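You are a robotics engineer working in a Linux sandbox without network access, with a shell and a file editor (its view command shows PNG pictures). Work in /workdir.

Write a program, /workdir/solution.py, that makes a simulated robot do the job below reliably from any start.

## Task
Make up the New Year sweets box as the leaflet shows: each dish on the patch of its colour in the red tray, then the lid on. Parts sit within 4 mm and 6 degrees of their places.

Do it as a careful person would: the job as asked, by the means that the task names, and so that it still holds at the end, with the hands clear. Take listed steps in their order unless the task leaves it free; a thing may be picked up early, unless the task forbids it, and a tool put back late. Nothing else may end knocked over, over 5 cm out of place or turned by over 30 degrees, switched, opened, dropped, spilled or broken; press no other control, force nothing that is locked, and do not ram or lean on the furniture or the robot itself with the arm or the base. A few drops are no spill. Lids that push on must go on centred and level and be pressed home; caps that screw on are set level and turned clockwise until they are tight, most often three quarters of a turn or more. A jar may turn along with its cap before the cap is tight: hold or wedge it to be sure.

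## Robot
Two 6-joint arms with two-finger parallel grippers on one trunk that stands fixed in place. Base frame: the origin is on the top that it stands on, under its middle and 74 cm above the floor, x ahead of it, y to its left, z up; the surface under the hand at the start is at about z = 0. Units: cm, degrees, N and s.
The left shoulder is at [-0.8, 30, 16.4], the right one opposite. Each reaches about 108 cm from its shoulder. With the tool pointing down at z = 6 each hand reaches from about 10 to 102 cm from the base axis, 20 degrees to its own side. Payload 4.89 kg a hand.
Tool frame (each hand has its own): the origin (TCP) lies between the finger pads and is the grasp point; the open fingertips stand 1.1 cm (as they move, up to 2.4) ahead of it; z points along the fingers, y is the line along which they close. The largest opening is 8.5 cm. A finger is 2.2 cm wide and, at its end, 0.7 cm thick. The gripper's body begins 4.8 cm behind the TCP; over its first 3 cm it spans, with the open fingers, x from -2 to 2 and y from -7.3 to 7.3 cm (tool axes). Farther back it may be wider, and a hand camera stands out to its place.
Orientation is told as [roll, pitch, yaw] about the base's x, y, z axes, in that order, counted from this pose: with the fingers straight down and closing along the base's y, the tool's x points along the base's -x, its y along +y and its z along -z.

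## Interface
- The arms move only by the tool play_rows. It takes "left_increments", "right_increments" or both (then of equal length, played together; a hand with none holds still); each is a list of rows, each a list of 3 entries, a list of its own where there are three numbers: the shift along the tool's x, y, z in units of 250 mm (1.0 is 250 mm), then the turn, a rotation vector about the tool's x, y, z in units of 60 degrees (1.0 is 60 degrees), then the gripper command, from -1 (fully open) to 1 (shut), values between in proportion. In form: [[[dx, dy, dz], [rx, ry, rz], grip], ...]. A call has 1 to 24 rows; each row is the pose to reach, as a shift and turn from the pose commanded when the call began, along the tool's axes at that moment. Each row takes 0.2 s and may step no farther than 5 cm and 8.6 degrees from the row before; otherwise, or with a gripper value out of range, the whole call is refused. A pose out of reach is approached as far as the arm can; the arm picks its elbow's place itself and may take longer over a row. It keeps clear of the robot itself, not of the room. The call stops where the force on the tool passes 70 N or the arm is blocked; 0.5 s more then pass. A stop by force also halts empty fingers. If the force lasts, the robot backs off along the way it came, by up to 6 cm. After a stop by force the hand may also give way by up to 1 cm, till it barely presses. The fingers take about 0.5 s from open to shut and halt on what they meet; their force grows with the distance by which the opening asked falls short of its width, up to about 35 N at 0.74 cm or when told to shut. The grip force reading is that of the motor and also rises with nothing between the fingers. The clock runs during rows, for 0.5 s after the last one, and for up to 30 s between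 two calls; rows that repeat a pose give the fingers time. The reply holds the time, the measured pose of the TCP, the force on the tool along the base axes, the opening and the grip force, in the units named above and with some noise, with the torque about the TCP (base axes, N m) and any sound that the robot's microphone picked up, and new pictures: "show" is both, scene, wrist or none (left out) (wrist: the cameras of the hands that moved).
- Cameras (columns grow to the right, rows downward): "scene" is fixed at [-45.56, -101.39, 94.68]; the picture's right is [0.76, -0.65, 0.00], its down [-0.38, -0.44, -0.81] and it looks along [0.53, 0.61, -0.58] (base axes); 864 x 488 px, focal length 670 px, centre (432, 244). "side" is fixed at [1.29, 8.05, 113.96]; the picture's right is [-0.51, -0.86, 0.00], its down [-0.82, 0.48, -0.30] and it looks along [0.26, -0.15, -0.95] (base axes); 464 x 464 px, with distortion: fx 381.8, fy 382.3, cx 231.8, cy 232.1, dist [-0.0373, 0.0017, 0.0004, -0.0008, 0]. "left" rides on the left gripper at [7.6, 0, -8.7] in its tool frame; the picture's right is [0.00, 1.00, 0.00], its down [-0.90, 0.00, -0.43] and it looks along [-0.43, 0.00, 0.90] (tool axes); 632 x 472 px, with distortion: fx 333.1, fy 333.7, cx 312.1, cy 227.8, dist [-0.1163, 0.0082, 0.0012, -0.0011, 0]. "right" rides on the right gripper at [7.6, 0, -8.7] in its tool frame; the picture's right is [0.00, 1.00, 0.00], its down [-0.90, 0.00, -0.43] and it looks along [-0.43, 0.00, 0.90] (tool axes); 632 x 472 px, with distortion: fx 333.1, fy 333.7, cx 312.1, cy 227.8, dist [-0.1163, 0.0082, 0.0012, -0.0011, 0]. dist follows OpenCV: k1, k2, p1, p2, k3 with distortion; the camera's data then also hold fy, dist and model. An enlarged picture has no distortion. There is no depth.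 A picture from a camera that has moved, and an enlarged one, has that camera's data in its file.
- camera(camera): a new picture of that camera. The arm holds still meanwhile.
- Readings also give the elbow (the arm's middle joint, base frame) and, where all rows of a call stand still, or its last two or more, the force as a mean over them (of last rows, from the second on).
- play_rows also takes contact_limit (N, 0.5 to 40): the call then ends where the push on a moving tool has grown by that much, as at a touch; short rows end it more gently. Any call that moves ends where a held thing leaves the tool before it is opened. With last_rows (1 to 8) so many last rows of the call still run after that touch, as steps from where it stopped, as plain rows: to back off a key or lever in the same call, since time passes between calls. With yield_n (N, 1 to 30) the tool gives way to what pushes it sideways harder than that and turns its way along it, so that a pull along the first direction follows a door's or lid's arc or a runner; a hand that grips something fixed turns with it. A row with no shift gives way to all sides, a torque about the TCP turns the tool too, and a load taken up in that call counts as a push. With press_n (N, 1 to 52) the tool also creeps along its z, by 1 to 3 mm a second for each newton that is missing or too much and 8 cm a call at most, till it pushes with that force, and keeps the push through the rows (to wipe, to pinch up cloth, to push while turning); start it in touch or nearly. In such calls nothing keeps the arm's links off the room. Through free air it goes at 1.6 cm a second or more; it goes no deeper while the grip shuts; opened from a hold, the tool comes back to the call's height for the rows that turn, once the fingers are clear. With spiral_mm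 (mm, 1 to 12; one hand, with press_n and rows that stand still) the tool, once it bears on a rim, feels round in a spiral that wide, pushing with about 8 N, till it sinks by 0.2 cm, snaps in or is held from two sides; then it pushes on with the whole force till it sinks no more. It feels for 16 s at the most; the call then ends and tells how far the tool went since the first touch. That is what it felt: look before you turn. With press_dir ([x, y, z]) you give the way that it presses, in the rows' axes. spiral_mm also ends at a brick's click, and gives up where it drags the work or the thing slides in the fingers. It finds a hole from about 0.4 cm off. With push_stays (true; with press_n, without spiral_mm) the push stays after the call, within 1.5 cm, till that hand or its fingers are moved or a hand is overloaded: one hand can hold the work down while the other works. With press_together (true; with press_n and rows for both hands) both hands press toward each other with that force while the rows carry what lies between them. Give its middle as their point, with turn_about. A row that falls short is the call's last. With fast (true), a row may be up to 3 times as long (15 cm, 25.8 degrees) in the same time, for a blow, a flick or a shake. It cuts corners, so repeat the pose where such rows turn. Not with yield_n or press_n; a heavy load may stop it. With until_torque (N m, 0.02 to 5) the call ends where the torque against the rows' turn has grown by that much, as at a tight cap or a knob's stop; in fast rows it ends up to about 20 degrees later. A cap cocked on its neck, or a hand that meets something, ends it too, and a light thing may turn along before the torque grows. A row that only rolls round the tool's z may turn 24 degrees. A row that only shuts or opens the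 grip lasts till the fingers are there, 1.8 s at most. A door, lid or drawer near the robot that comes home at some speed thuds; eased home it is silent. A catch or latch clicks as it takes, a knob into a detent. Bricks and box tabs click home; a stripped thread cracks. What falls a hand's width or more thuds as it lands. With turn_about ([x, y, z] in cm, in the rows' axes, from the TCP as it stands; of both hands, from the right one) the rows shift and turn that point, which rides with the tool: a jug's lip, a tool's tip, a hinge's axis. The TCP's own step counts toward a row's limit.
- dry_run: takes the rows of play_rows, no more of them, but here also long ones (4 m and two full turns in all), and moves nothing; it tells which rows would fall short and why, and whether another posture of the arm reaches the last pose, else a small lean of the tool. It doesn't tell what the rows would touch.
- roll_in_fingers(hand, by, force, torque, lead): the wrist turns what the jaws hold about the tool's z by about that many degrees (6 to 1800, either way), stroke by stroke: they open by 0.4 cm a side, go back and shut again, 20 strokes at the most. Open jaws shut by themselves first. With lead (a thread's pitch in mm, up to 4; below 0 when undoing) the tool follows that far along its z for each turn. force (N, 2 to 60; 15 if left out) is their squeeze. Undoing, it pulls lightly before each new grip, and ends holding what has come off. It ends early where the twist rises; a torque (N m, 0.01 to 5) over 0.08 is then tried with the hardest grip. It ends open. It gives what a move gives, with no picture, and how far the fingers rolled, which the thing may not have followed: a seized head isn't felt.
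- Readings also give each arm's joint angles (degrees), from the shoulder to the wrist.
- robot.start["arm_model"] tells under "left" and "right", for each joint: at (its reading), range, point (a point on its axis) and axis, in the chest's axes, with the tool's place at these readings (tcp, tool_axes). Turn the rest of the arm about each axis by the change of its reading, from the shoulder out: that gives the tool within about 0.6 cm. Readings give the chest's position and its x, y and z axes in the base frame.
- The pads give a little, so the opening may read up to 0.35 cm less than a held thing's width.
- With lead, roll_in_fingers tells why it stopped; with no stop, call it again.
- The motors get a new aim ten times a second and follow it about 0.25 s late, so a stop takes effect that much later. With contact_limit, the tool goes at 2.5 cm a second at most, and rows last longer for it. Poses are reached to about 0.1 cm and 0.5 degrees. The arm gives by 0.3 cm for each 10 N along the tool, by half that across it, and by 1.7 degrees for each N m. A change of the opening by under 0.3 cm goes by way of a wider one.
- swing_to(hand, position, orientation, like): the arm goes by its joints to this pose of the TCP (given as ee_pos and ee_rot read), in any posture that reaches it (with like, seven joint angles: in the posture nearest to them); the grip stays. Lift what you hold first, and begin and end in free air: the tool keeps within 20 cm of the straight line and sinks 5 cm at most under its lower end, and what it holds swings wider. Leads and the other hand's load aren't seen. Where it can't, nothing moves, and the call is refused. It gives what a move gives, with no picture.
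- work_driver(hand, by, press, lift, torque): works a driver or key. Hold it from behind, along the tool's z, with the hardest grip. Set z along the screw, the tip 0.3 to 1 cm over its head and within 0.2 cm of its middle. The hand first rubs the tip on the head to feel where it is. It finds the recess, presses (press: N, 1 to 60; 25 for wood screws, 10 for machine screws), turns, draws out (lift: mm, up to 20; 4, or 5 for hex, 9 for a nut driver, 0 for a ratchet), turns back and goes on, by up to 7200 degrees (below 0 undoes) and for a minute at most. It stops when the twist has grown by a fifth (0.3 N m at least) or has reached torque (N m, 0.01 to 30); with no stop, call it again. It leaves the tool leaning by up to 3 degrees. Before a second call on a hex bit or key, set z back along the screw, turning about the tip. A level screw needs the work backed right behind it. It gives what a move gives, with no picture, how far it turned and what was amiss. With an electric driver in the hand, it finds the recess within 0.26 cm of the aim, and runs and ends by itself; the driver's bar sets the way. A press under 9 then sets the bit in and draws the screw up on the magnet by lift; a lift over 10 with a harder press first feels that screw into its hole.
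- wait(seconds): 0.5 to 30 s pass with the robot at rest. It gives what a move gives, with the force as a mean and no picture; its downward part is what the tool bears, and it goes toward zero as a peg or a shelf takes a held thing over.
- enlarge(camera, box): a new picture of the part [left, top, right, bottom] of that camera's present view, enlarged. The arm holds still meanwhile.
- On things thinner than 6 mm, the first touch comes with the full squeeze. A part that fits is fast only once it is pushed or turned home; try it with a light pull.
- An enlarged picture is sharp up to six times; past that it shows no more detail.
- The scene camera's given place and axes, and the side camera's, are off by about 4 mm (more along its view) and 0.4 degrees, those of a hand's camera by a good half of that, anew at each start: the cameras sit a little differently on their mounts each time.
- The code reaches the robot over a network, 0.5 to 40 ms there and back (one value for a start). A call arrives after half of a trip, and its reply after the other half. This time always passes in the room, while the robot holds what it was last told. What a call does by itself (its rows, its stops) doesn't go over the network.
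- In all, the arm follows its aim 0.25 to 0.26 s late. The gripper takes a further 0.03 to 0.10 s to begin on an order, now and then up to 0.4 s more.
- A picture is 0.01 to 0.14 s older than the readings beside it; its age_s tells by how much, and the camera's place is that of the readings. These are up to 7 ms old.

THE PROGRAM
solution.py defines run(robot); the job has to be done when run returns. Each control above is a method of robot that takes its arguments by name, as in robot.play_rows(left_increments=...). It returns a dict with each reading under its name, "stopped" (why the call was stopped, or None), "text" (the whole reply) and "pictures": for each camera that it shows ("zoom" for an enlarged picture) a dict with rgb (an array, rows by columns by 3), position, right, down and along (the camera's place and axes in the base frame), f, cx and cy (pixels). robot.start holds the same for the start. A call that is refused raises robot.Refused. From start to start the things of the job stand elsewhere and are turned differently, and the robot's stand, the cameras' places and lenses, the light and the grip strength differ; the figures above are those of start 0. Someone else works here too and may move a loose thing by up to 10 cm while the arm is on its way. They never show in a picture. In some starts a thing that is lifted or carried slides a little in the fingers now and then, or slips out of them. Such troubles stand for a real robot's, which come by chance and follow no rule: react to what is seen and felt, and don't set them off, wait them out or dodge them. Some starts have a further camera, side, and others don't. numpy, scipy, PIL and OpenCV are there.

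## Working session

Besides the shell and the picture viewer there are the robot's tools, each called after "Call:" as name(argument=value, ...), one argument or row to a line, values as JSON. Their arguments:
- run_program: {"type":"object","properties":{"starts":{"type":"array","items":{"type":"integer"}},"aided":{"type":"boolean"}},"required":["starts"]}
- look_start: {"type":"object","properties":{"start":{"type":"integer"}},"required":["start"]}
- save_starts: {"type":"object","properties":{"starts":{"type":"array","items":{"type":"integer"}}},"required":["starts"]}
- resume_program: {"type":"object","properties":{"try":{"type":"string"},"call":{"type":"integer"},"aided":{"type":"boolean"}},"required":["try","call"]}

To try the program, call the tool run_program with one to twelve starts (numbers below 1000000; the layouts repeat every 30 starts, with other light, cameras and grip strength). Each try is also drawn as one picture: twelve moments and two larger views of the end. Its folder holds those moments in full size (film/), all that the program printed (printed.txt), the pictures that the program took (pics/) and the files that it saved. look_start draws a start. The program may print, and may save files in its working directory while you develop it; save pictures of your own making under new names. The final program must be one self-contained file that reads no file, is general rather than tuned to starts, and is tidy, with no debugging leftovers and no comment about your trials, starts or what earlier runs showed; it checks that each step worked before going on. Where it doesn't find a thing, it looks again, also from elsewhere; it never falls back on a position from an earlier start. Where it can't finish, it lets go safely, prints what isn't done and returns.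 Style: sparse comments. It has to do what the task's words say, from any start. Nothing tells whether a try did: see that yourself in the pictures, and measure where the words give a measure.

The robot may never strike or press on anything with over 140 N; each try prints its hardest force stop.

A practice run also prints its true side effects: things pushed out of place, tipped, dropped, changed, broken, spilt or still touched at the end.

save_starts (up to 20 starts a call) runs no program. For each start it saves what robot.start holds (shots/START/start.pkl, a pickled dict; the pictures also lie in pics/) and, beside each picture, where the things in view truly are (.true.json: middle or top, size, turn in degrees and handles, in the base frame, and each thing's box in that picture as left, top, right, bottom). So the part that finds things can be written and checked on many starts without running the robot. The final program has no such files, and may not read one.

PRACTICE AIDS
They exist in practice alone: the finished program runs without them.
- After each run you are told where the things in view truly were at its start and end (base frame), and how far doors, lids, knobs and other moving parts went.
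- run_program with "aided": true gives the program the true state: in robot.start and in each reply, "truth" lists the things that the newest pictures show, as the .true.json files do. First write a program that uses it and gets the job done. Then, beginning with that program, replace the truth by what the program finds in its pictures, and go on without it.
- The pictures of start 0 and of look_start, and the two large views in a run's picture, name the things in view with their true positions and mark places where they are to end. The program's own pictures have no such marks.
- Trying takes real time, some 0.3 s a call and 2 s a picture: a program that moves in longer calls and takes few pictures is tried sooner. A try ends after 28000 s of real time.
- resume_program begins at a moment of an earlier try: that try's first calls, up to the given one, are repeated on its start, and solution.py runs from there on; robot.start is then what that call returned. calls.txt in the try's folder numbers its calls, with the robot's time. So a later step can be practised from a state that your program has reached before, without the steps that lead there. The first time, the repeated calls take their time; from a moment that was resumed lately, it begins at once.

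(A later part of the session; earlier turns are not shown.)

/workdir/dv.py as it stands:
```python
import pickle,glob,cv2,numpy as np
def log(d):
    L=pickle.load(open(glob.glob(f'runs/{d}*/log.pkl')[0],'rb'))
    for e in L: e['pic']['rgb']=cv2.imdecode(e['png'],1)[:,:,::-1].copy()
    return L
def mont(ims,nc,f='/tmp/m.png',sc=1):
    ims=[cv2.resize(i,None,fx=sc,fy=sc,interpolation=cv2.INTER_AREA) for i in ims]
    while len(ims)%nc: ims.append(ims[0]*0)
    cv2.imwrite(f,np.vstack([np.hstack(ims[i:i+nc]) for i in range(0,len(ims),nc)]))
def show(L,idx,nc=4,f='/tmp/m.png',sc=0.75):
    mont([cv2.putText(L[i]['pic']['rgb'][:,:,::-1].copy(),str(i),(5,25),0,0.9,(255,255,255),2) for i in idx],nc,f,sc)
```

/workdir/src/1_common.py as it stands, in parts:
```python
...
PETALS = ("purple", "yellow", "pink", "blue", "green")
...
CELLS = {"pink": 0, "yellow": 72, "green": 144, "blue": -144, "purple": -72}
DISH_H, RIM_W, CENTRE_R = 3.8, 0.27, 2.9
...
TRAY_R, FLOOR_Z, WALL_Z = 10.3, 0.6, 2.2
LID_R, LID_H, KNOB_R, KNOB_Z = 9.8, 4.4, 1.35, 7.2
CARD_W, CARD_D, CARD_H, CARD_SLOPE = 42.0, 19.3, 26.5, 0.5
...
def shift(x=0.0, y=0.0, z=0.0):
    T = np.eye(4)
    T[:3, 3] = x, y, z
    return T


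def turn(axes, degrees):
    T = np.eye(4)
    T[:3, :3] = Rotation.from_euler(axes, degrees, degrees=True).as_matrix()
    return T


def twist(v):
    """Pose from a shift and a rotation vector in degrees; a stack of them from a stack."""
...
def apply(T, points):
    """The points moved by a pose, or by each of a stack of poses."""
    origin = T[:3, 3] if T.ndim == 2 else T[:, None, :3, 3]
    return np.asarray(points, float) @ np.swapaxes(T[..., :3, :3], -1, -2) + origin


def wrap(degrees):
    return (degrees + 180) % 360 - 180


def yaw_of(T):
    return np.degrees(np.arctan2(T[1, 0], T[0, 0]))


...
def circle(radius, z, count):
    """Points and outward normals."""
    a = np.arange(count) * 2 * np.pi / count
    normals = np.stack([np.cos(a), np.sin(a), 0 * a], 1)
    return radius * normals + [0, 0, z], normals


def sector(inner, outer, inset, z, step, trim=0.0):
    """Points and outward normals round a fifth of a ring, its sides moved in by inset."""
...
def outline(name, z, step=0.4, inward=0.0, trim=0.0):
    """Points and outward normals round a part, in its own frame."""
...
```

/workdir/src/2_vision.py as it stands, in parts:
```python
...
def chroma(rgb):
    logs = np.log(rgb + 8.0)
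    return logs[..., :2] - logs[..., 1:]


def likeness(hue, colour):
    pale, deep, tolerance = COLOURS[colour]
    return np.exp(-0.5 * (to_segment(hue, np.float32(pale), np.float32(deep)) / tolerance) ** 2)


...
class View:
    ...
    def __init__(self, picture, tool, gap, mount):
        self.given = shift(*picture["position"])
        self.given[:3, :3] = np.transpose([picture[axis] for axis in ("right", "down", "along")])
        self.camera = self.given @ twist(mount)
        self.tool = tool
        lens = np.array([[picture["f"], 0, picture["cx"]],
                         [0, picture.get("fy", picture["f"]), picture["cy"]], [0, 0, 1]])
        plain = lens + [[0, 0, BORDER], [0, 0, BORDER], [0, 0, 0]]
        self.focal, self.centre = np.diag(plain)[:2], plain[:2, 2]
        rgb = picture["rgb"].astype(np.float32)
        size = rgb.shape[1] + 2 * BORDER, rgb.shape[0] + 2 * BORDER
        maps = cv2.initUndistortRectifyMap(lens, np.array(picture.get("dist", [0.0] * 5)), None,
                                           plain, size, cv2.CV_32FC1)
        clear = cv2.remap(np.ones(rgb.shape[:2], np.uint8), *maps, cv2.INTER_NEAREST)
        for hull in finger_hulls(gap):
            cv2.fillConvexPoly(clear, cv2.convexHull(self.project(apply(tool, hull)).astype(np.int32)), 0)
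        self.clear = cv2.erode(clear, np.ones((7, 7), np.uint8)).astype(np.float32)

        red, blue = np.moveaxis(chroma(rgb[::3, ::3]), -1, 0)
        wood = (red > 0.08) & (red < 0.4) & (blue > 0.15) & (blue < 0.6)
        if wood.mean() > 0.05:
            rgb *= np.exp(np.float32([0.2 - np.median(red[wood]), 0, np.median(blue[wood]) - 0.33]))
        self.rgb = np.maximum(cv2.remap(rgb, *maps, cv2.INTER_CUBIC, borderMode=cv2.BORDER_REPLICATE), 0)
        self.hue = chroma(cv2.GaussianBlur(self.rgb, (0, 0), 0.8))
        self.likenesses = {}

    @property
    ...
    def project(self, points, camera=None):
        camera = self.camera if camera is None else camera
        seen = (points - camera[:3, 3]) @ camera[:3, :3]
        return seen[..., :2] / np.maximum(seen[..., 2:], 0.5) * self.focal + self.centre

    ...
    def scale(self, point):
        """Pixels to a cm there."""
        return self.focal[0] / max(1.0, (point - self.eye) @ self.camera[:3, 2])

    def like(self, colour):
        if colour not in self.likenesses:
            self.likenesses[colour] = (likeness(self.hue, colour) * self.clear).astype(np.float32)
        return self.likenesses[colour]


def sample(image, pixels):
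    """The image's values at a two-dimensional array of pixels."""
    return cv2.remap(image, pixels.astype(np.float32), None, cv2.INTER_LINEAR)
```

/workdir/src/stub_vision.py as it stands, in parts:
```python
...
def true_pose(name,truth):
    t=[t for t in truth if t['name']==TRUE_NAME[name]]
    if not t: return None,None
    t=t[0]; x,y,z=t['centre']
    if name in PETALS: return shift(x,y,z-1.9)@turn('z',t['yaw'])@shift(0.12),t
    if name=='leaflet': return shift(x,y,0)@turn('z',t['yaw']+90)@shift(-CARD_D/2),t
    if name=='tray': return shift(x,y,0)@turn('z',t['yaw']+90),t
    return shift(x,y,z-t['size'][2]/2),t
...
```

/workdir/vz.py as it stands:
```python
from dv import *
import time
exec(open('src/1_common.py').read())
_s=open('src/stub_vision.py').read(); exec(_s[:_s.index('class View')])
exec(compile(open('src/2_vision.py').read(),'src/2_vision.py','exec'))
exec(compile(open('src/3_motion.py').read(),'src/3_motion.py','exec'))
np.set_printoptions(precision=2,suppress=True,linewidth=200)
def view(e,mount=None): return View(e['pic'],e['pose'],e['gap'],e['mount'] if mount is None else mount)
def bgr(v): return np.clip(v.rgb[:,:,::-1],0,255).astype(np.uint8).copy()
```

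View /tmp/m.png

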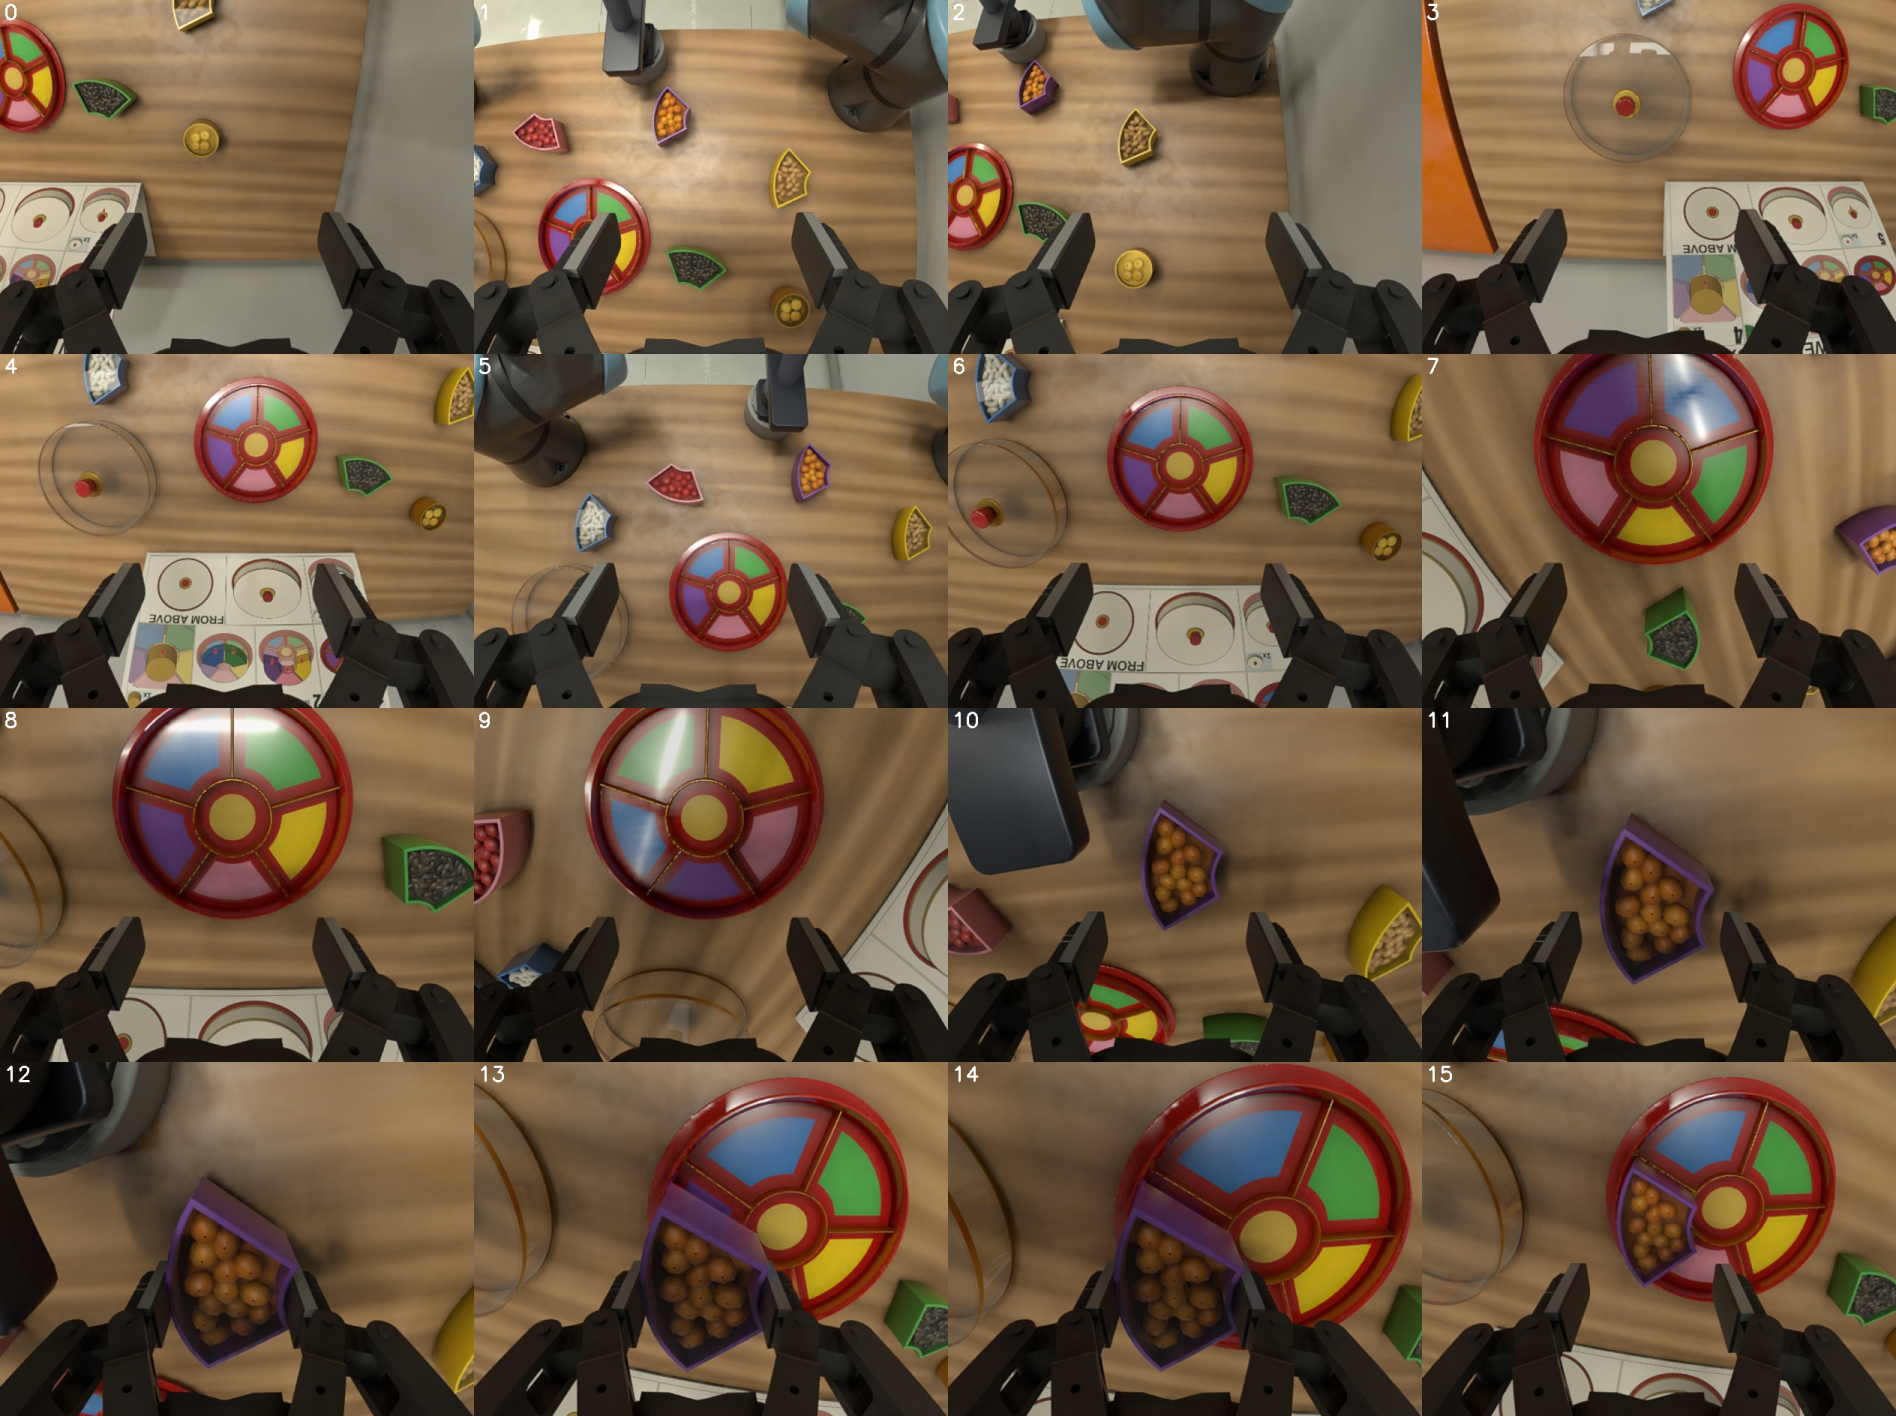

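```bash
cd /workdir; python3 -c "
from dv import *
L=log('013_start0'); show(L,[20,23,29,31,41,50,51,52,53,56,57,58,59,60,62,63],4,sc=0.75)"
```

```text
(no output)
```

View /tmp/m.png

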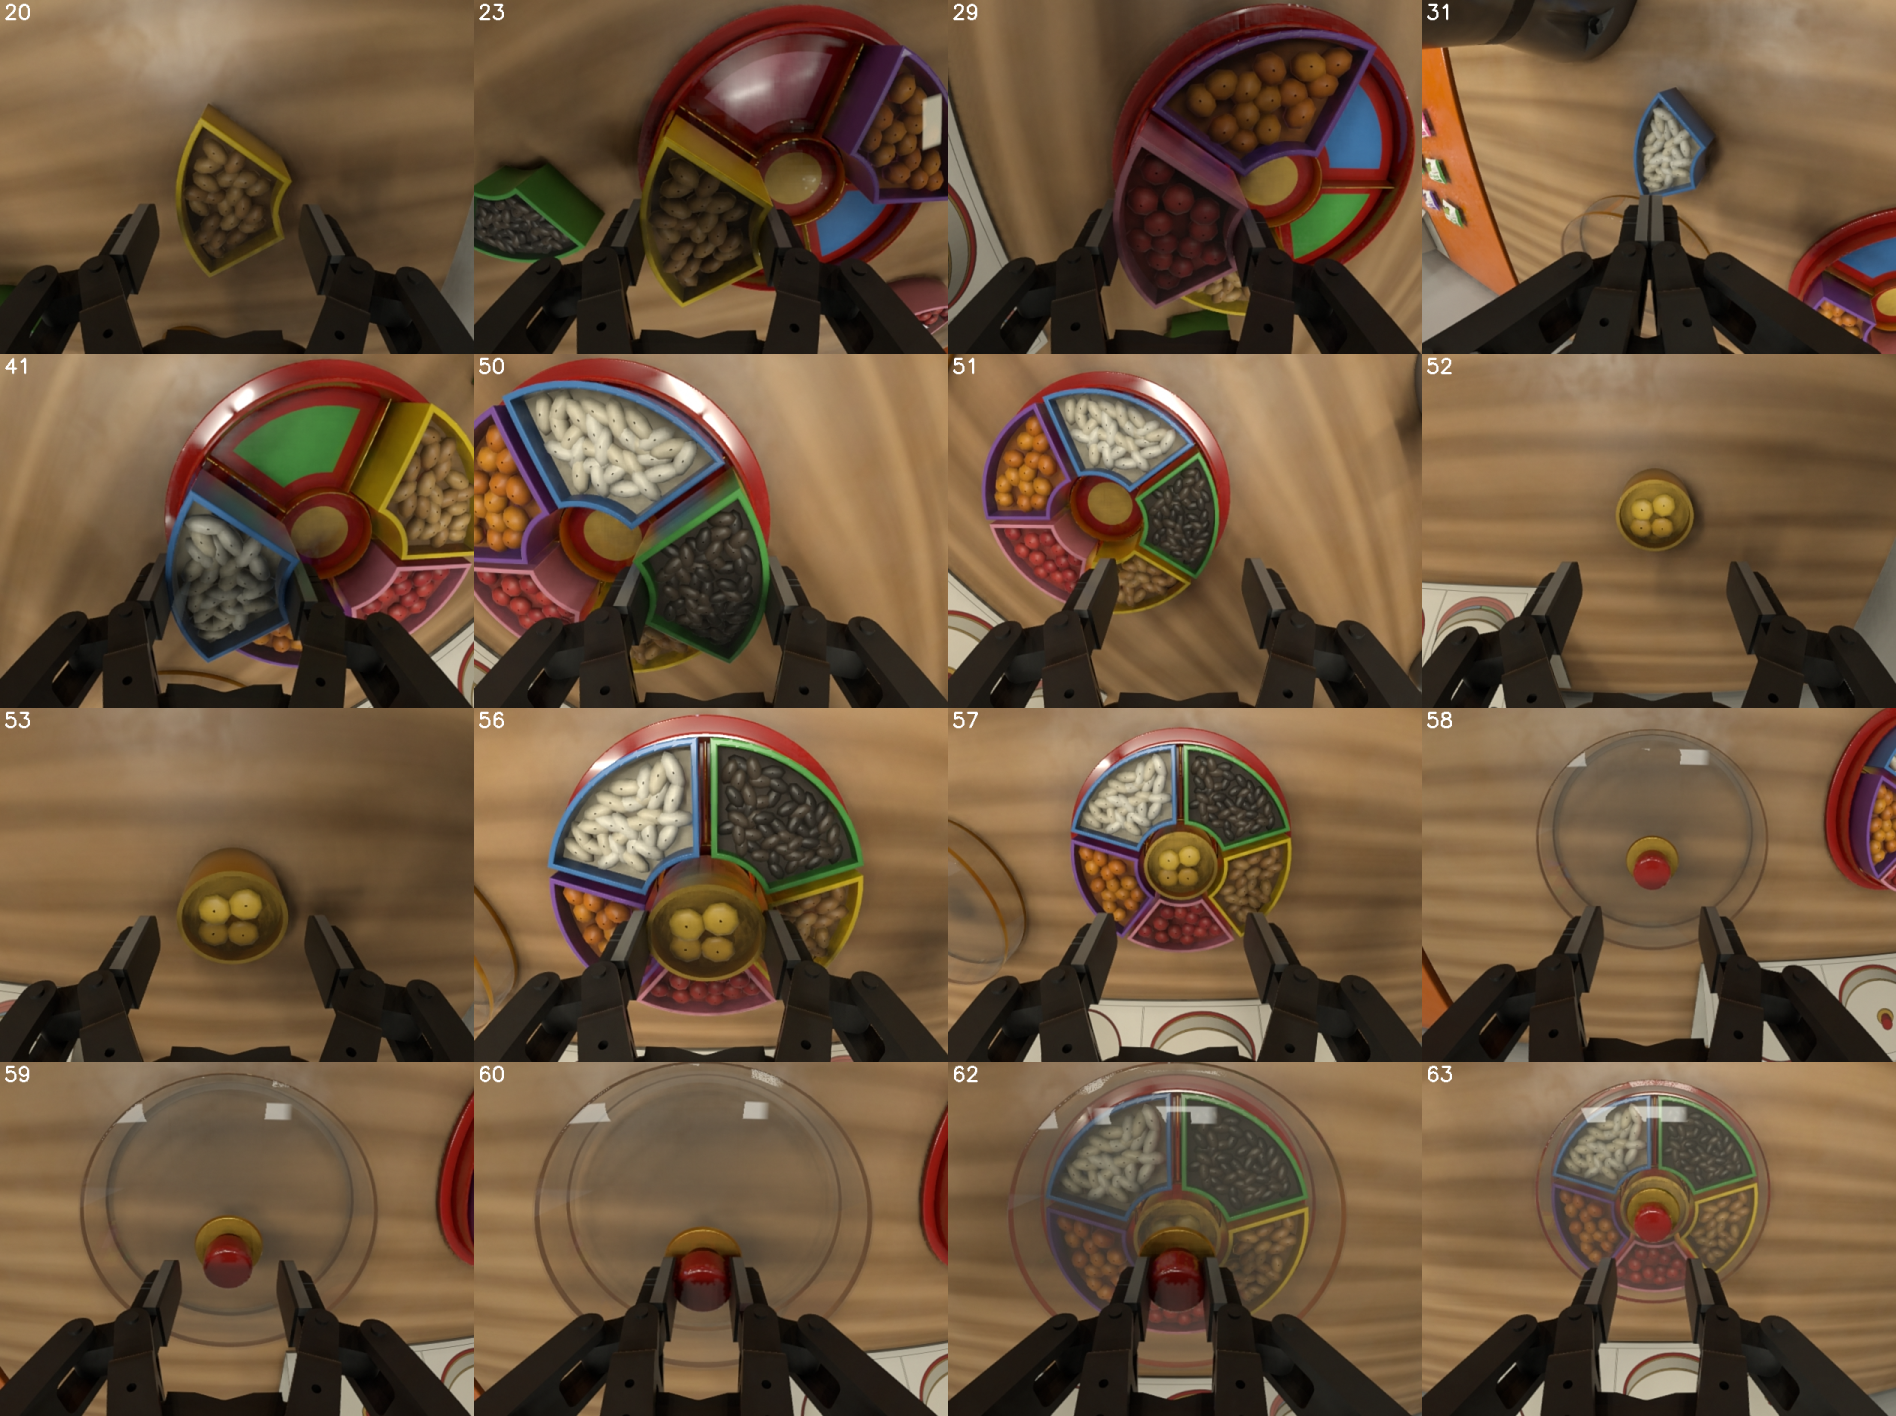

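```bash
cd /workdir; cat > t1.py <<'E'
from vz import *
L=log('013_start0'); M=log('013_start26'); N=log('013_start19')
def crop(e,name,z,r,sc=None):
    v=view(e); T,_=true_pose(name,e['truth']); c=v.project(apply(T,[[0,0,z]]))[0]; h=r*v.scale(T[:3,3]+[0,0,z])
    k=460/(2*h); A=np.array([[k,0,230-k*c[0]],[0,k,230-k*c[1]]])
    im=cv2.warpAffine(np.clip(v.rgb[:,:,::-1]*1.4,0,255).astype(np.uint8),A,(460,460),flags=cv2.INTER_CUBIC)
    return im
ims=[crop(L[i],'lid',5.5,4) for i in (3,4,58,59,60,62,63)]+[crop(M[-1],'lid',5.5,4)]
ims+=[crop(L[i],'centre',3,5) for i in (0,4,52,53,54,56,57)]+[crop(L[6],'lid',3,12)]
mont(ims,4)
E
python3 t1.py
```

```text
(no output)
```

View /tmp/m.png

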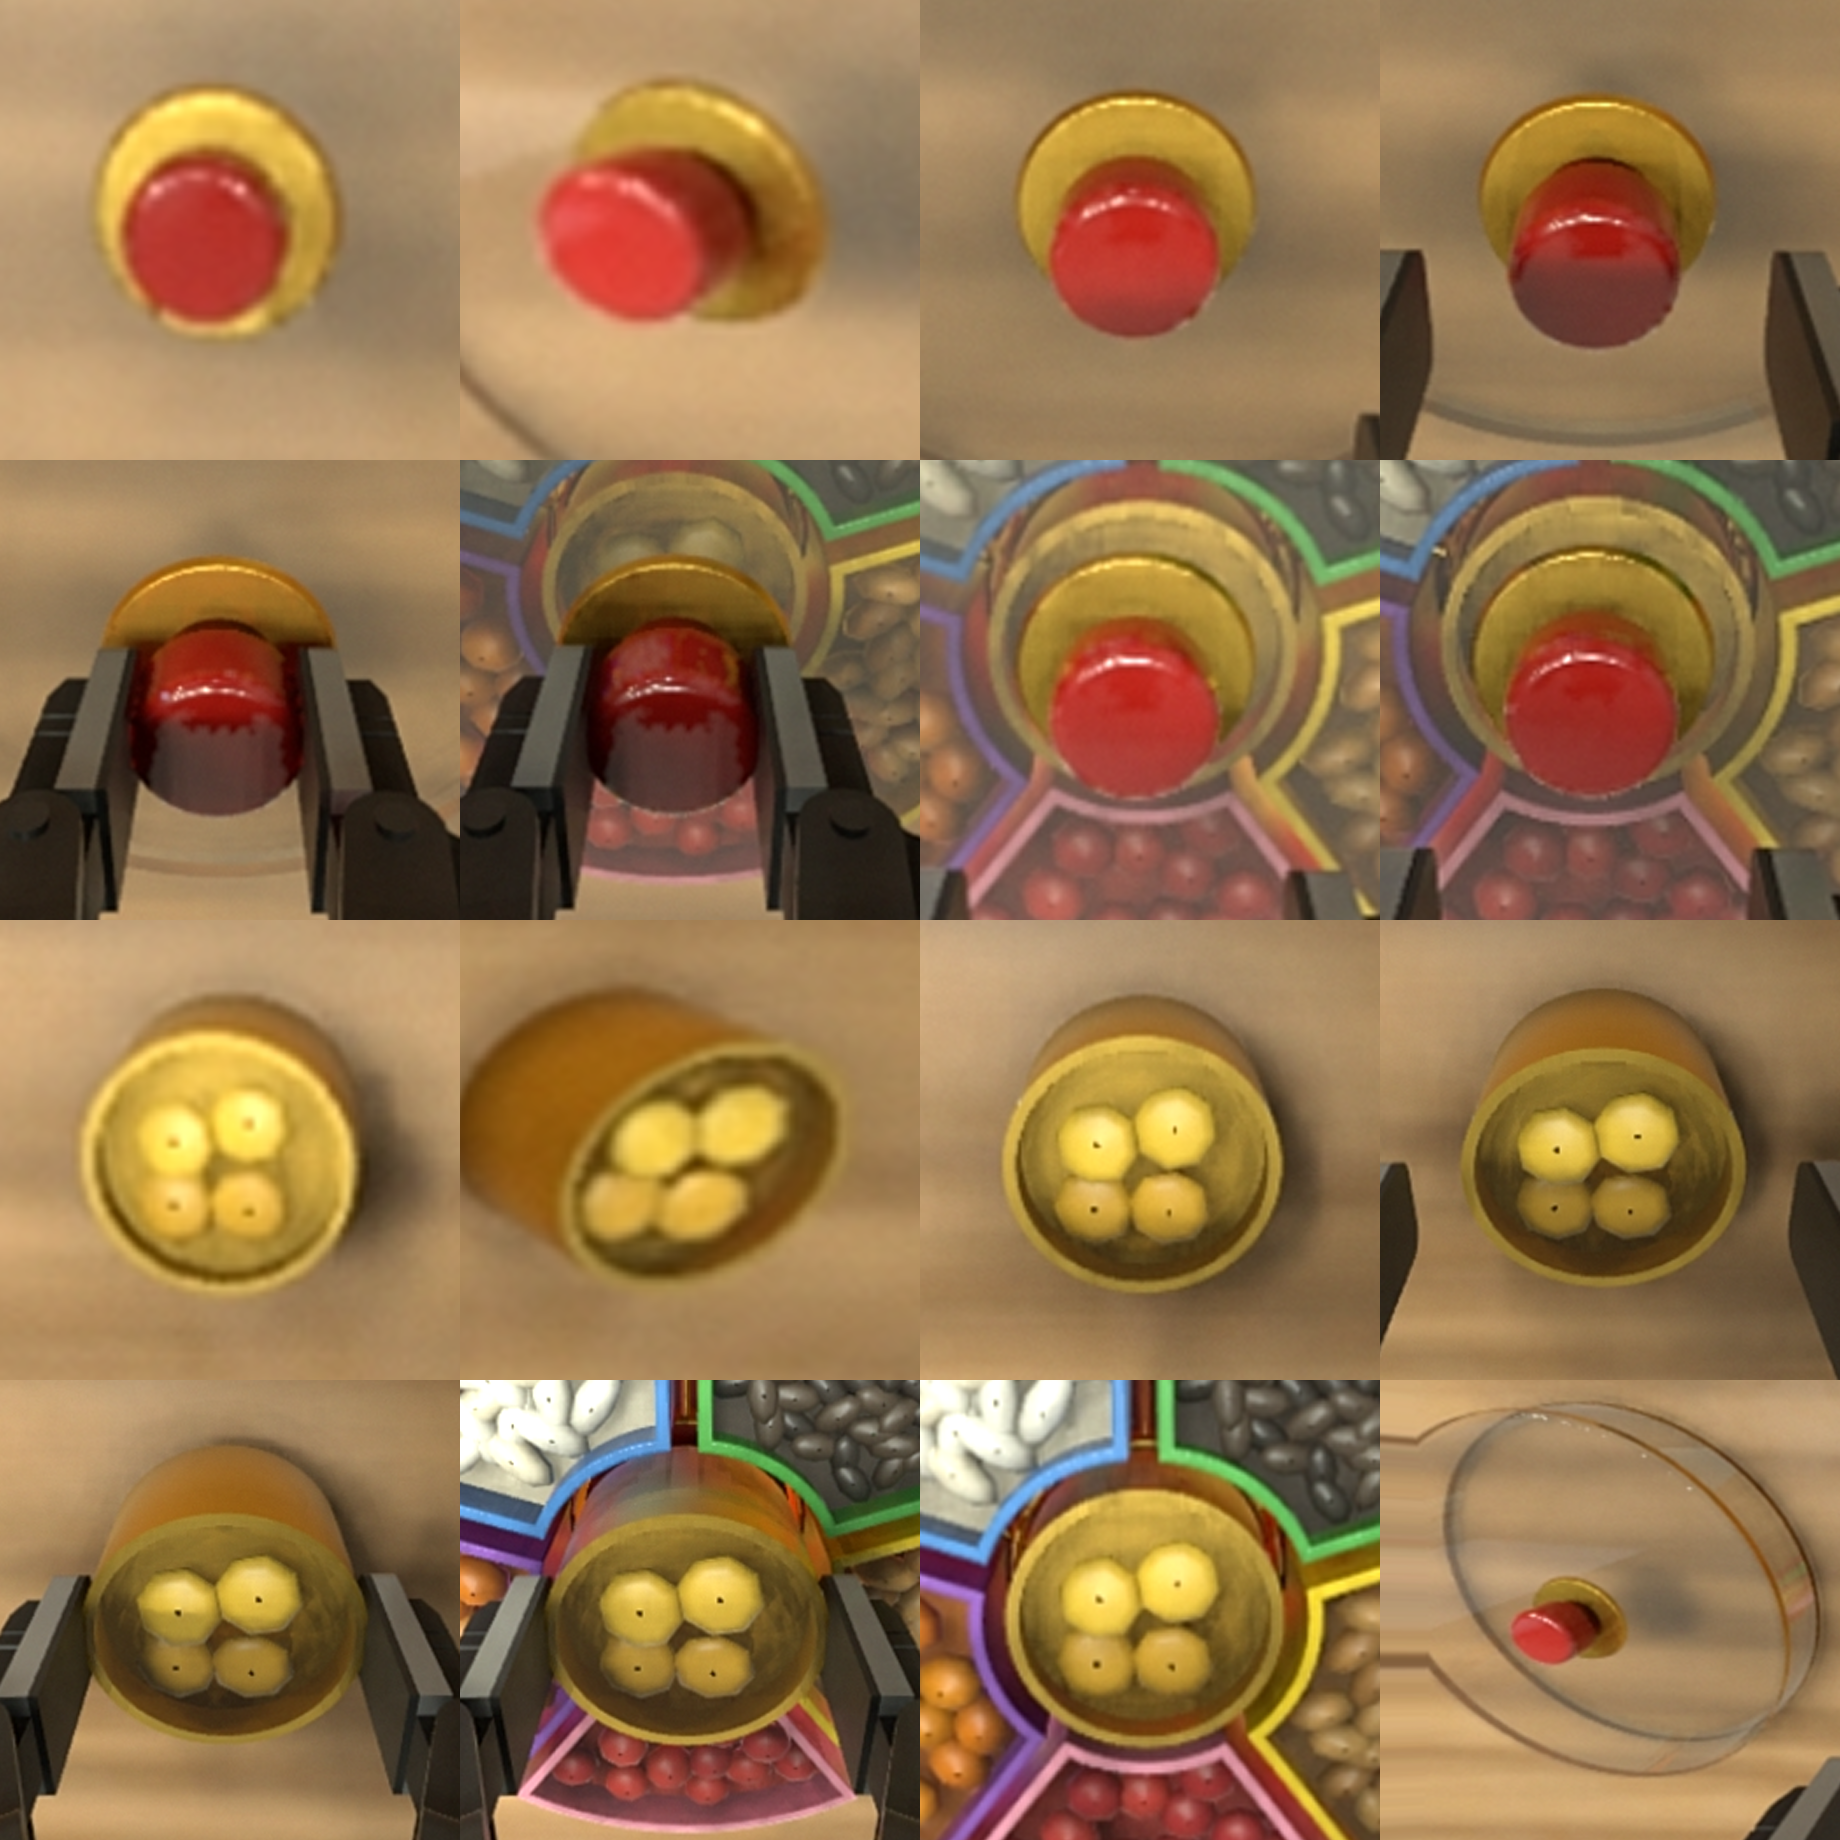

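```bash
cd /workdir; python3 - <<'E'
s=open('src/2_vision.py').read()
s=s[:s.index('def sample(')]
s=s.replace('''        self.hue = chroma(cv2.GaussianBlur(self.rgb, (0, 0), 0.8))
''','''        self.hue = chroma(cv2.GaussianBlur(self.rgb, (0, 0), 0.8))
        self.logs = np.log(self.rgb + 8.0)
''')
s+='''def sample(image, pixels):
    """The image's values at an array of pixels."""
    flat = pixels.reshape(len(pixels), -1, 2).astype(np.float32)
    values = cv2.remap(image, flat, None, cv2.INTER_LINEAR)
    return values.reshape(pixels.shape[:-1] + image.shape[2:])


# ---------------------------------------------------------------- what things look like

def colour_of(name):
    return {"centre": "gold", "lid": "red", "tray": "red"}.get(name, name)


def patch(name, inward=0.0):
    """Points and outward normals round a coloured patch, in the tray's frame."""
    points, normals = sector(4.15 + inward, 8.0 - inward, 1.0 + inward, FLOOR_Z, 0.8, trim=0.45)
    cell = turn("z", CELLS[name])
    return apply(cell, points), apply(cell, normals)


def facing(points, normals, eye):
    return ((eye[..., None, :] - points) * normals).sum(-1) > 0


def lowered(points, normals, eye, drop):
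    """The points of a top edge, those on the eye's side moved down the wall."""
    return points - facing(points, normals, eye)[..., None] * [0, 0, drop]


def blotches(name, eyes):
    """(colour, weight, points): where a thing shows a colour, and where it does not."""
    colour = colour_of(name)
    if name == "tray":
        return [(key, 0.2, patch(key, 0.6)[0]) for key in PETALS] + [
            (colour, 0.5, circle(9.6, 1.2, 30)[0]), (colour, -0.5, circle(11.3, 1.2, 30)[0])]
    if name == "lid":
        return [(colour, 1.0, lowered(*circle(1.1, KNOB_Z, 16), eyes, 1.6)),
                ("gold", 1.0, circle(1.65, DISC_Z, 16)[0]),
                (colour, -1.0, lowered(*circle(1.8, KNOB_Z, 16), eyes, KNOB_Z - DISC_Z))]
    rim, normals = outline(name, DISH_H, 0.9, RIM_W / 2)
    inside = outline(name, DISH_H - 0.5, 0.9, 1.3)[0]
    return [(colour, 1.0, rim), (colour, -0.8 if name in PETALS else 0.3, inside),
            (colour, 0.4 * (name in PETALS), lowered(rim, normals, eyes, 2.2)),
            (colour, -0.7, lowered(rim + 0.8 * normals, normals, eyes, DISH_H))]


def edges(name, eye):
    """(points, normals, colour, width): the borders of colours, and narrow bands of some width."""
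    def side(points, normals, near):
        keep = facing(points, normals, eye) == near
        return points[keep], normals[keep]

    if name == "tray":
        return [(*patch(key), key, 0) for key in PETALS] + [(*circle(2.0, FLOOR_Z, 12), "gold", 0)]
    if name == "lid":
        return [(*side(*circle(KNOB_R, KNOB_Z - 0.2, 16), False), "red", 0),
                (*side(*circle(DISC_R, DISC_Z - 0.2, 24), True), "gold", 0),
                (*circle(LID_R - 0.1, LID_H - 0.15, 40), None, 0.22)]
    rim = outline(name, DISH_H, 0.8, RIM_W / 2, trim=0.5)
    foot = side(*outline(name, 0.0, 0.8, trim=0.5), True)
    return [(*rim, colour_of(name), RIM_W), (*foot, None, 0)]


# ---------------------------------------------------------------- fitting

def search(name, view, start, spread, count=800):
    """The poses about a start whose colours fit the picture best, by ever finer random trials."""
    random = np.random.default_rng(0)
    pivot = shift(z={"tray": FLOOR_Z, "lid": KNOB_Z - 1}.get(name, DISH_H))
    poses, spread = (start @ pivot)[None], np.array(spread, float)
    scale = view.scale(poses[0, :3, 3])
    for blur in (0.4, 0.3, 0.2, 0.15, 0.1):
        steps = twist(random.uniform(-1, 1, (count, 6)) * spread)
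        poses = np.concatenate([poses, poses[np.arange(count) % len(poses)] @ steps])
        placed = poses @ np.linalg.inv(pivot)
        eyes = apply(np.linalg.inv(placed), [view.eye])[:, 0]
        score = sum(weight * sample(view.like(colour, blur * scale), view.project(apply(placed, points))).mean(1)
                    for colour, weight, points in blotches(name, eyes))
        best = np.argsort(-score)[:int(100 * blur)]
        poses = poses[best]
        spread = np.minimum(0.7 * spread, [0.8, 0.8, 0.8, 9, 9, 14])
    return placed[best[0]], score[best[0]]


class Profiles:
    """For each short piece of a thing's edges: how far along its normal the picture has such an edge."""

    def __init__(self, name, view, pose, reach):
        eye = apply(np.linalg.inv(pose), view.eye)
        groups = [group for group in edges(name, eye) if len(group[0])]
        self.pixel = 1 / view.scale(apply(pose, groups[0][0].mean(0)))
        step = self.pixel / 3
        self.offsets = np.arange(-int(reach / step), int(reach / step) + 1) * step
        self.peaks, self.clear = map(np.concatenate, zip(*(self.scan(view, pose, *group) for group in groups)))
        points, normals = (np.vstack([group[k] for group in groups]) for k in (0, 1))
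        across = np.cross(np.cross([0, 0, 1], normals), points - eye)
        self.across = across / (across * normals).sum(1, keepdims=True) @ pose[:3, :3].T
        self.points = apply(pose, points)
        self.group = np.concatenate([np.full(len(group[0]), k) for k, group in enumerate(groups)])

    def scan(self, view, pose, points, normals, colour, width):
        step = self.offsets[1] - self.offsets[0]
        half = max(4, int(round(width / 2 / step))) if width else 0
        pad = half + 9
        offsets = np.arange(-pad, len(self.offsets) + pad) * step + self.offsets[0]
        along = np.cross([0, 0, 1], normals)[:, None] * np.linspace(-0.24, 0.24, 5)[:, None]
        grid = (points[:, None] + offsets[:, None] * normals[:, None])[:, :, None] + along[:, None]
        pixels = view.project(apply(pose, grid))

        def at(values, k):
            return values[:, pad + k:pad + k + len(self.offsets)]

        def contrast(k):
            change = np.linalg.norm(at(logs, k + 3) - at(logs, k - 3), axis=-1)
            return change / (change + 0.25)

        logs = sample(view.logs, pixels).mean(2)
        clear = sample(view.clear, pixels).min(2) > 0.9
        like = sample(view.like(colour), pixels).mean(2) if colour else np.ones(clear.shape)
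        if width:
            score = at(like, 0) * (contrast(-half) + contrast(half)) / 2
        else:
            score = at(like, -9) * contrast(0)
        score = (score * at(clear, -pad) * at(clear, pad)).astype(np.float32)
        peaks = score * (score >= cv2.dilate(score, np.ones((1, 7), np.uint8)))
        peaks[:, [0, -1]] = 0
        return peaks, clear[:, [len(offsets) // 2 - pad, len(offsets) // 2 + pad]].all(1)

    def jacobian(self, frame):
        """How the offsets change with a twist of the thing in that frame."""
        moments = np.cross(self.points - frame[:3, 3], self.across)
        return np.c_[self.across @ frame[:3, :3], np.radians(moments @ frame[:3, :3])]

    def match(self, expected, width):
        """The offsets of the edges near the expected ones, and how strong they are."""
        weights = self.peaks * np.exp(-0.5 * ((self.offsets - expected[:, None]) / width) ** 2)
        strength = weights.max(1)
        weights = weights ** 3
        return weights @ self.offsets / (weights.sum(1) + 1e-30), strength


def solve(scans, jacobians, sigmas, drift):
    """The change of the unknowns that lays the edges on those found; each strays by about its sigma."""
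    change, stiffness = np.zeros(len(sigmas)), 1 / np.square(sigmas)
    for fraction in np.linspace(0, 1, 8):
        left, right = np.diag(stiffness), -stiffness * drift
        for scan, J in zip(scans, jacobians):
            width = (scan.offsets[-1] / 2) ** (1 - fraction) * (1.2 * scan.pixel) ** fraction
            found, strength = scan.match(J @ change, width)
            weighted = J.T * strength * 4 / width ** 2
            left, right = left + weighted @ J, right + weighted @ found
        change = np.linalg.solve(left, right)
    return change


def refine(name, view, pose, frame, sigmas, reaches=(0.7, 0.35, 0.3)):
    """Fits the edges, moving the thing in a frame fixed to it; returns the pose and the last scan."""
    drift = np.zeros(6)
    for reach in reaches:
        scan = Profiles(name, view, pose, reach + 2 / view.scale(pose[:3, 3]))
        change = solve([scan], [scan.jacobian(pose @ frame)], sigmas, drift)
        pose, drift = pose @ frame @ twist(change) @ np.linalg.inv(frame), drift + change
    return pose, Profiles(name, view, pose, 0.3)


def fit_mounts(views, tray):
    """How the hands' cameras sit and where the tray is, from several views of it."""
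    hands = sorted(views)
    sigmas = np.r_[2, 2, 0.02, 0.02, 0.02, 5, [0.25, 0.25, 0.25, 0.3, 0.3, 0.3] * len(hands)]
    drift = np.zeros(len(sigmas))
    for reach in (1.0, 0.5, 0.3, 0.3):
        scans, jacobians = [], []
        for k, hand in enumerate(hands, 1):
            for view in views[hand]:
                view.camera = view.given @ twist(drift[6 * k:6 * k + 6])
                scan = Profiles("tray", view, tray, reach)
                J = np.zeros((len(scan.points), len(sigmas)))
                J[:, :6], J[:, 6 * k:6 * k + 6] = scan.jacobian(tray), -scan.jacobian(view.camera)
                scans.append(scan)
                jacobians.append(J)
        change = solve(scans, jacobians, sigmas, drift)
        tray, drift = tray @ twist(change[:6]), drift + change
    return {hand: drift[6 * k:6 * k + 6] for k, hand in enumerate(hands, 1)}, tray, scans
'''
s=s.replace('''    def like(self, colour):
        if colour not in self.likenesses:
            self.likenesses[colour] = (likeness(self.hue, colour) * self.clear).astype(np.float32)
        return self.likenesses[colour]
''','''    def like(self, colour, blur=0.0):
        """How much each pixel, or its surroundings, has the colour."""
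        key = colour, round(blur * 2) / 2
        if key not in self.likenesses and key[1]:
            self.likenesses[key] = np.sqrt(cv2.GaussianBlur(self.like(colour) ** 2, (0, 0), key[1]))
        elif key not in self.likenesses:
            self.likenesses[key] = (likeness(self.hue, colour) * self.clear).astype(np.float32)
        return self.likenesses[key]
''')
open('src/2_vision.py','w').write(s)
c=open('src/1_common.py').read()
c=c.replace("LID_R, LID_H, KNOB_R, KNOB_Z = 9.8, 4.4, 1.35, 7.2","LID_R, LID_H, DISC_R, DISC_Z, KNOB_R, KNOB_Z = 9.8, 4.4, 1.95, 4.6, 1.35, 7.2")
open('src/1_common.py','w').write(c)
E
cat > t2.py <<'E'
from vz import *
for d in ['013_start0','013_start8','013_start6','013_start19','013_start1','013_start26']:
    L=log(d); V={}
    for e in L:
        if 'calibrate' in e['stack'] and not e['done']: V.setdefault(e['arm'],[]).append(view(e))
    T,_=true_pose('tray',L[0]['truth'])
    t=time.time(); m,tr,sc=fit_mounts(V,T@shift(0.3,0.2)@turn('z',2))
    print(d,{k:len(v) for k,v in V.items()},m,(tr-T)[:3,3],round(wrap(yaw_of(tr)-yaw_of(T)),2),round(time.time()-t,2))
    for s in sc:
        f,st=s.match(np.zeros(len(s.points)),2*s.pixel); ok=st>0.2
        print('   n',ok.sum(),len(ok),'mean cm %.3f rms px %.2f'%(f[ok].mean(),f[ok].std()/s.pixel),[round(f[ok&(s.group==k)].mean(),3) for k in range(6)])
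E
python3 t2.py
```

```text
Traceback (most recent call last):
  File "/workdir/t2.py", line 7, in <module>
    t=time.time(); m,tr,sc=fit_mounts(V,T@shift(0.3,0.2)@turn('z',2))
                                        ~^~~~~~~~~~~~~~~
ValueError: matmul: Input operand 0 does not have enough dimensions (has 0, gufunc core with signature (n?,k),(k,m?)->(n?,m?) requires 1)
```

```bash
cd /workdir; python3 - <<'E'
from vz import *
for d in ['013_start0','013_start8','013_start6','013_start19','013_start1','013_start26']:
    L=log(d); print(d,len(L),[len(e['truth']) for e in L])
print(L[5]['truth'])
E
```

```text
013_start0 64 [7, 8, 7, 9, 9, 9, 9, 9, 9, 9, 8, 8, 8, 9, 9, 9, 8, 8, 8, 8, 8, 8, 9, 9, 9, 8, 8, 8, 9, 9, 9, 8, 9, 9, 9, 9, 9, 9, 9, 9, 9, 9, 9, 9, 9, 9, 9, 9, 9, 9, 9, 9, 9, 9, 9, 9, 9, 9, 9, 9, 9, 9, 9, 9]
013_start8 15 [7, 8, 7, 9, 9, 9, 9, 9, 9, 9, 9, 9, 9, 9, 9]
013_start6 62 [9, 9, 9, 9, 7, 8, 9, 9, 9, 9, 9, 9, 9, 9, 9, 9, 9, 9, 9, 9, 9, 9, 9, 9, 9, 9, 9, 8, 9, 9, 9, 9, 9, 9, 9, 9, 9, 9, 9, 9, 9, 9, 9, 9, 9, 9, 9, 9, 9, 9, 9, 9, 9, 9, 9, 9, 9, 9, 9, 9, 9, 9]
013_start19 74 [9, 9, 9, 9, 7, 8, 8, 9, 9, 9, 9, 8, 8, 8, 8, 8, 8, 8, 9, 9, 9, 9, 9, 9, 9, 9, 9, 9, 8, 9, 9, 9, 9, 9, 9, 9, 8, 8, 8, 9, 9, 9, 8, 8, 8, 9, 9, 9, 9, 9, 9, 9, 9, 9, 9, 9, 9, 9, 9, 9, 9, 9, 9, 9, 9, 9, 9, 9, 9, 9, 9, 9, 9, 9]
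013_start1 24 [9, 9, 9, 8, 7, 9, 9, 9, 9, 9, 9, 9, 9, 9, 9, 9, 8, 8, 8, 8, 8, 9, 9, 9]
013_start26 71 [7, 9, 7, 8, 9, 9, 9, 9, 9, 9, 9, 9, 9, 9, 9, 9, 9, 9, 8, 9, 9, 9, 9, 9, 9, 9, 9, 9, 9, 9, 9, 9, 9, 9, 9, 9, 9, 9, 9, 9, 9, 9, 9, 9, 9, 9, 9, 9, 9, 9, 9, 9, 9, 9, 9, 9, 9, 9, 9, 9, 9, 9, 9, 9, 9, 9, 9, 9, 9, 9, 9]
[{'name': 'pink petal dish', 'centre': [31.7, -23.3, 1.9], 'size': [5.9, 9.9, 3.8], 'yaw': 133.0, 'tilt': 0, 'foot_top_z': [0.0, 3.8]}, {'name': 'yellow petal dish', 'centre': [9.0, 25.0, 1.9], 'size': [5.9, 9.9, 3.8], 'yaw': -24.0, 'tilt': 0, 'foot_top_z': [0.0, 3.8]}, {'name': 'green petal dish', 'centre': [34.2, 26.5, 1.9], 'size': [5.9, 9.9, 3.8], 'yaw': 76.0, 'tilt': 0, 'foot_top_z': [0.0, 3.8]}, {'name': 'blue petal dish', 'centre': [22.1, -37.1, 1.9], 'size': [5.9, 9.9, 3.8], 'yaw': 22.0, 'tilt': 0, 'foot_top_z': [0.0, 3.8]}, {'name': 'purple petal dish', 'centre': [20.0, 19.6, 1.9], 'size': [5.9, 9.9, 3.8], 'yaw': 19.0, 'tilt': 0, 'foot_top_z': [0.0, 3.8]}, {'name': 'round centre dish', 'centre': [34.0, 15.3, 1.9], 'size': [5.8, 5.8, 3.8], 'yaw': 172.0, 'tilt': 0, 'foot_top_z': [0.0, 3.8]}, {'name': 'gift tray lid', 'centre': [40.7, -43.0, 3.6], 'size': [19.6, 19.6, 7.2], 'yaw': 167.0, 'tilt': 0, 'foot_top_z': [0.0, 7.2]}, {'name': 'round gift tray', 'centre': [27.0, -3.0, 1.1], 'size': [20.6, 20.6, 2.2], 'yaw': -90.0, 'tilt': 0, 'foot_top_z': [0.0, 2.2]}, {'name': 'leaflet', 'centre': [56.6, -4.3, 13.3], 'size': [42.0, 19.3, 26.5], 'yaw': -88.0, 'tilt': 0, 'foot_top_z': [0.0, 26.5]}]
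```

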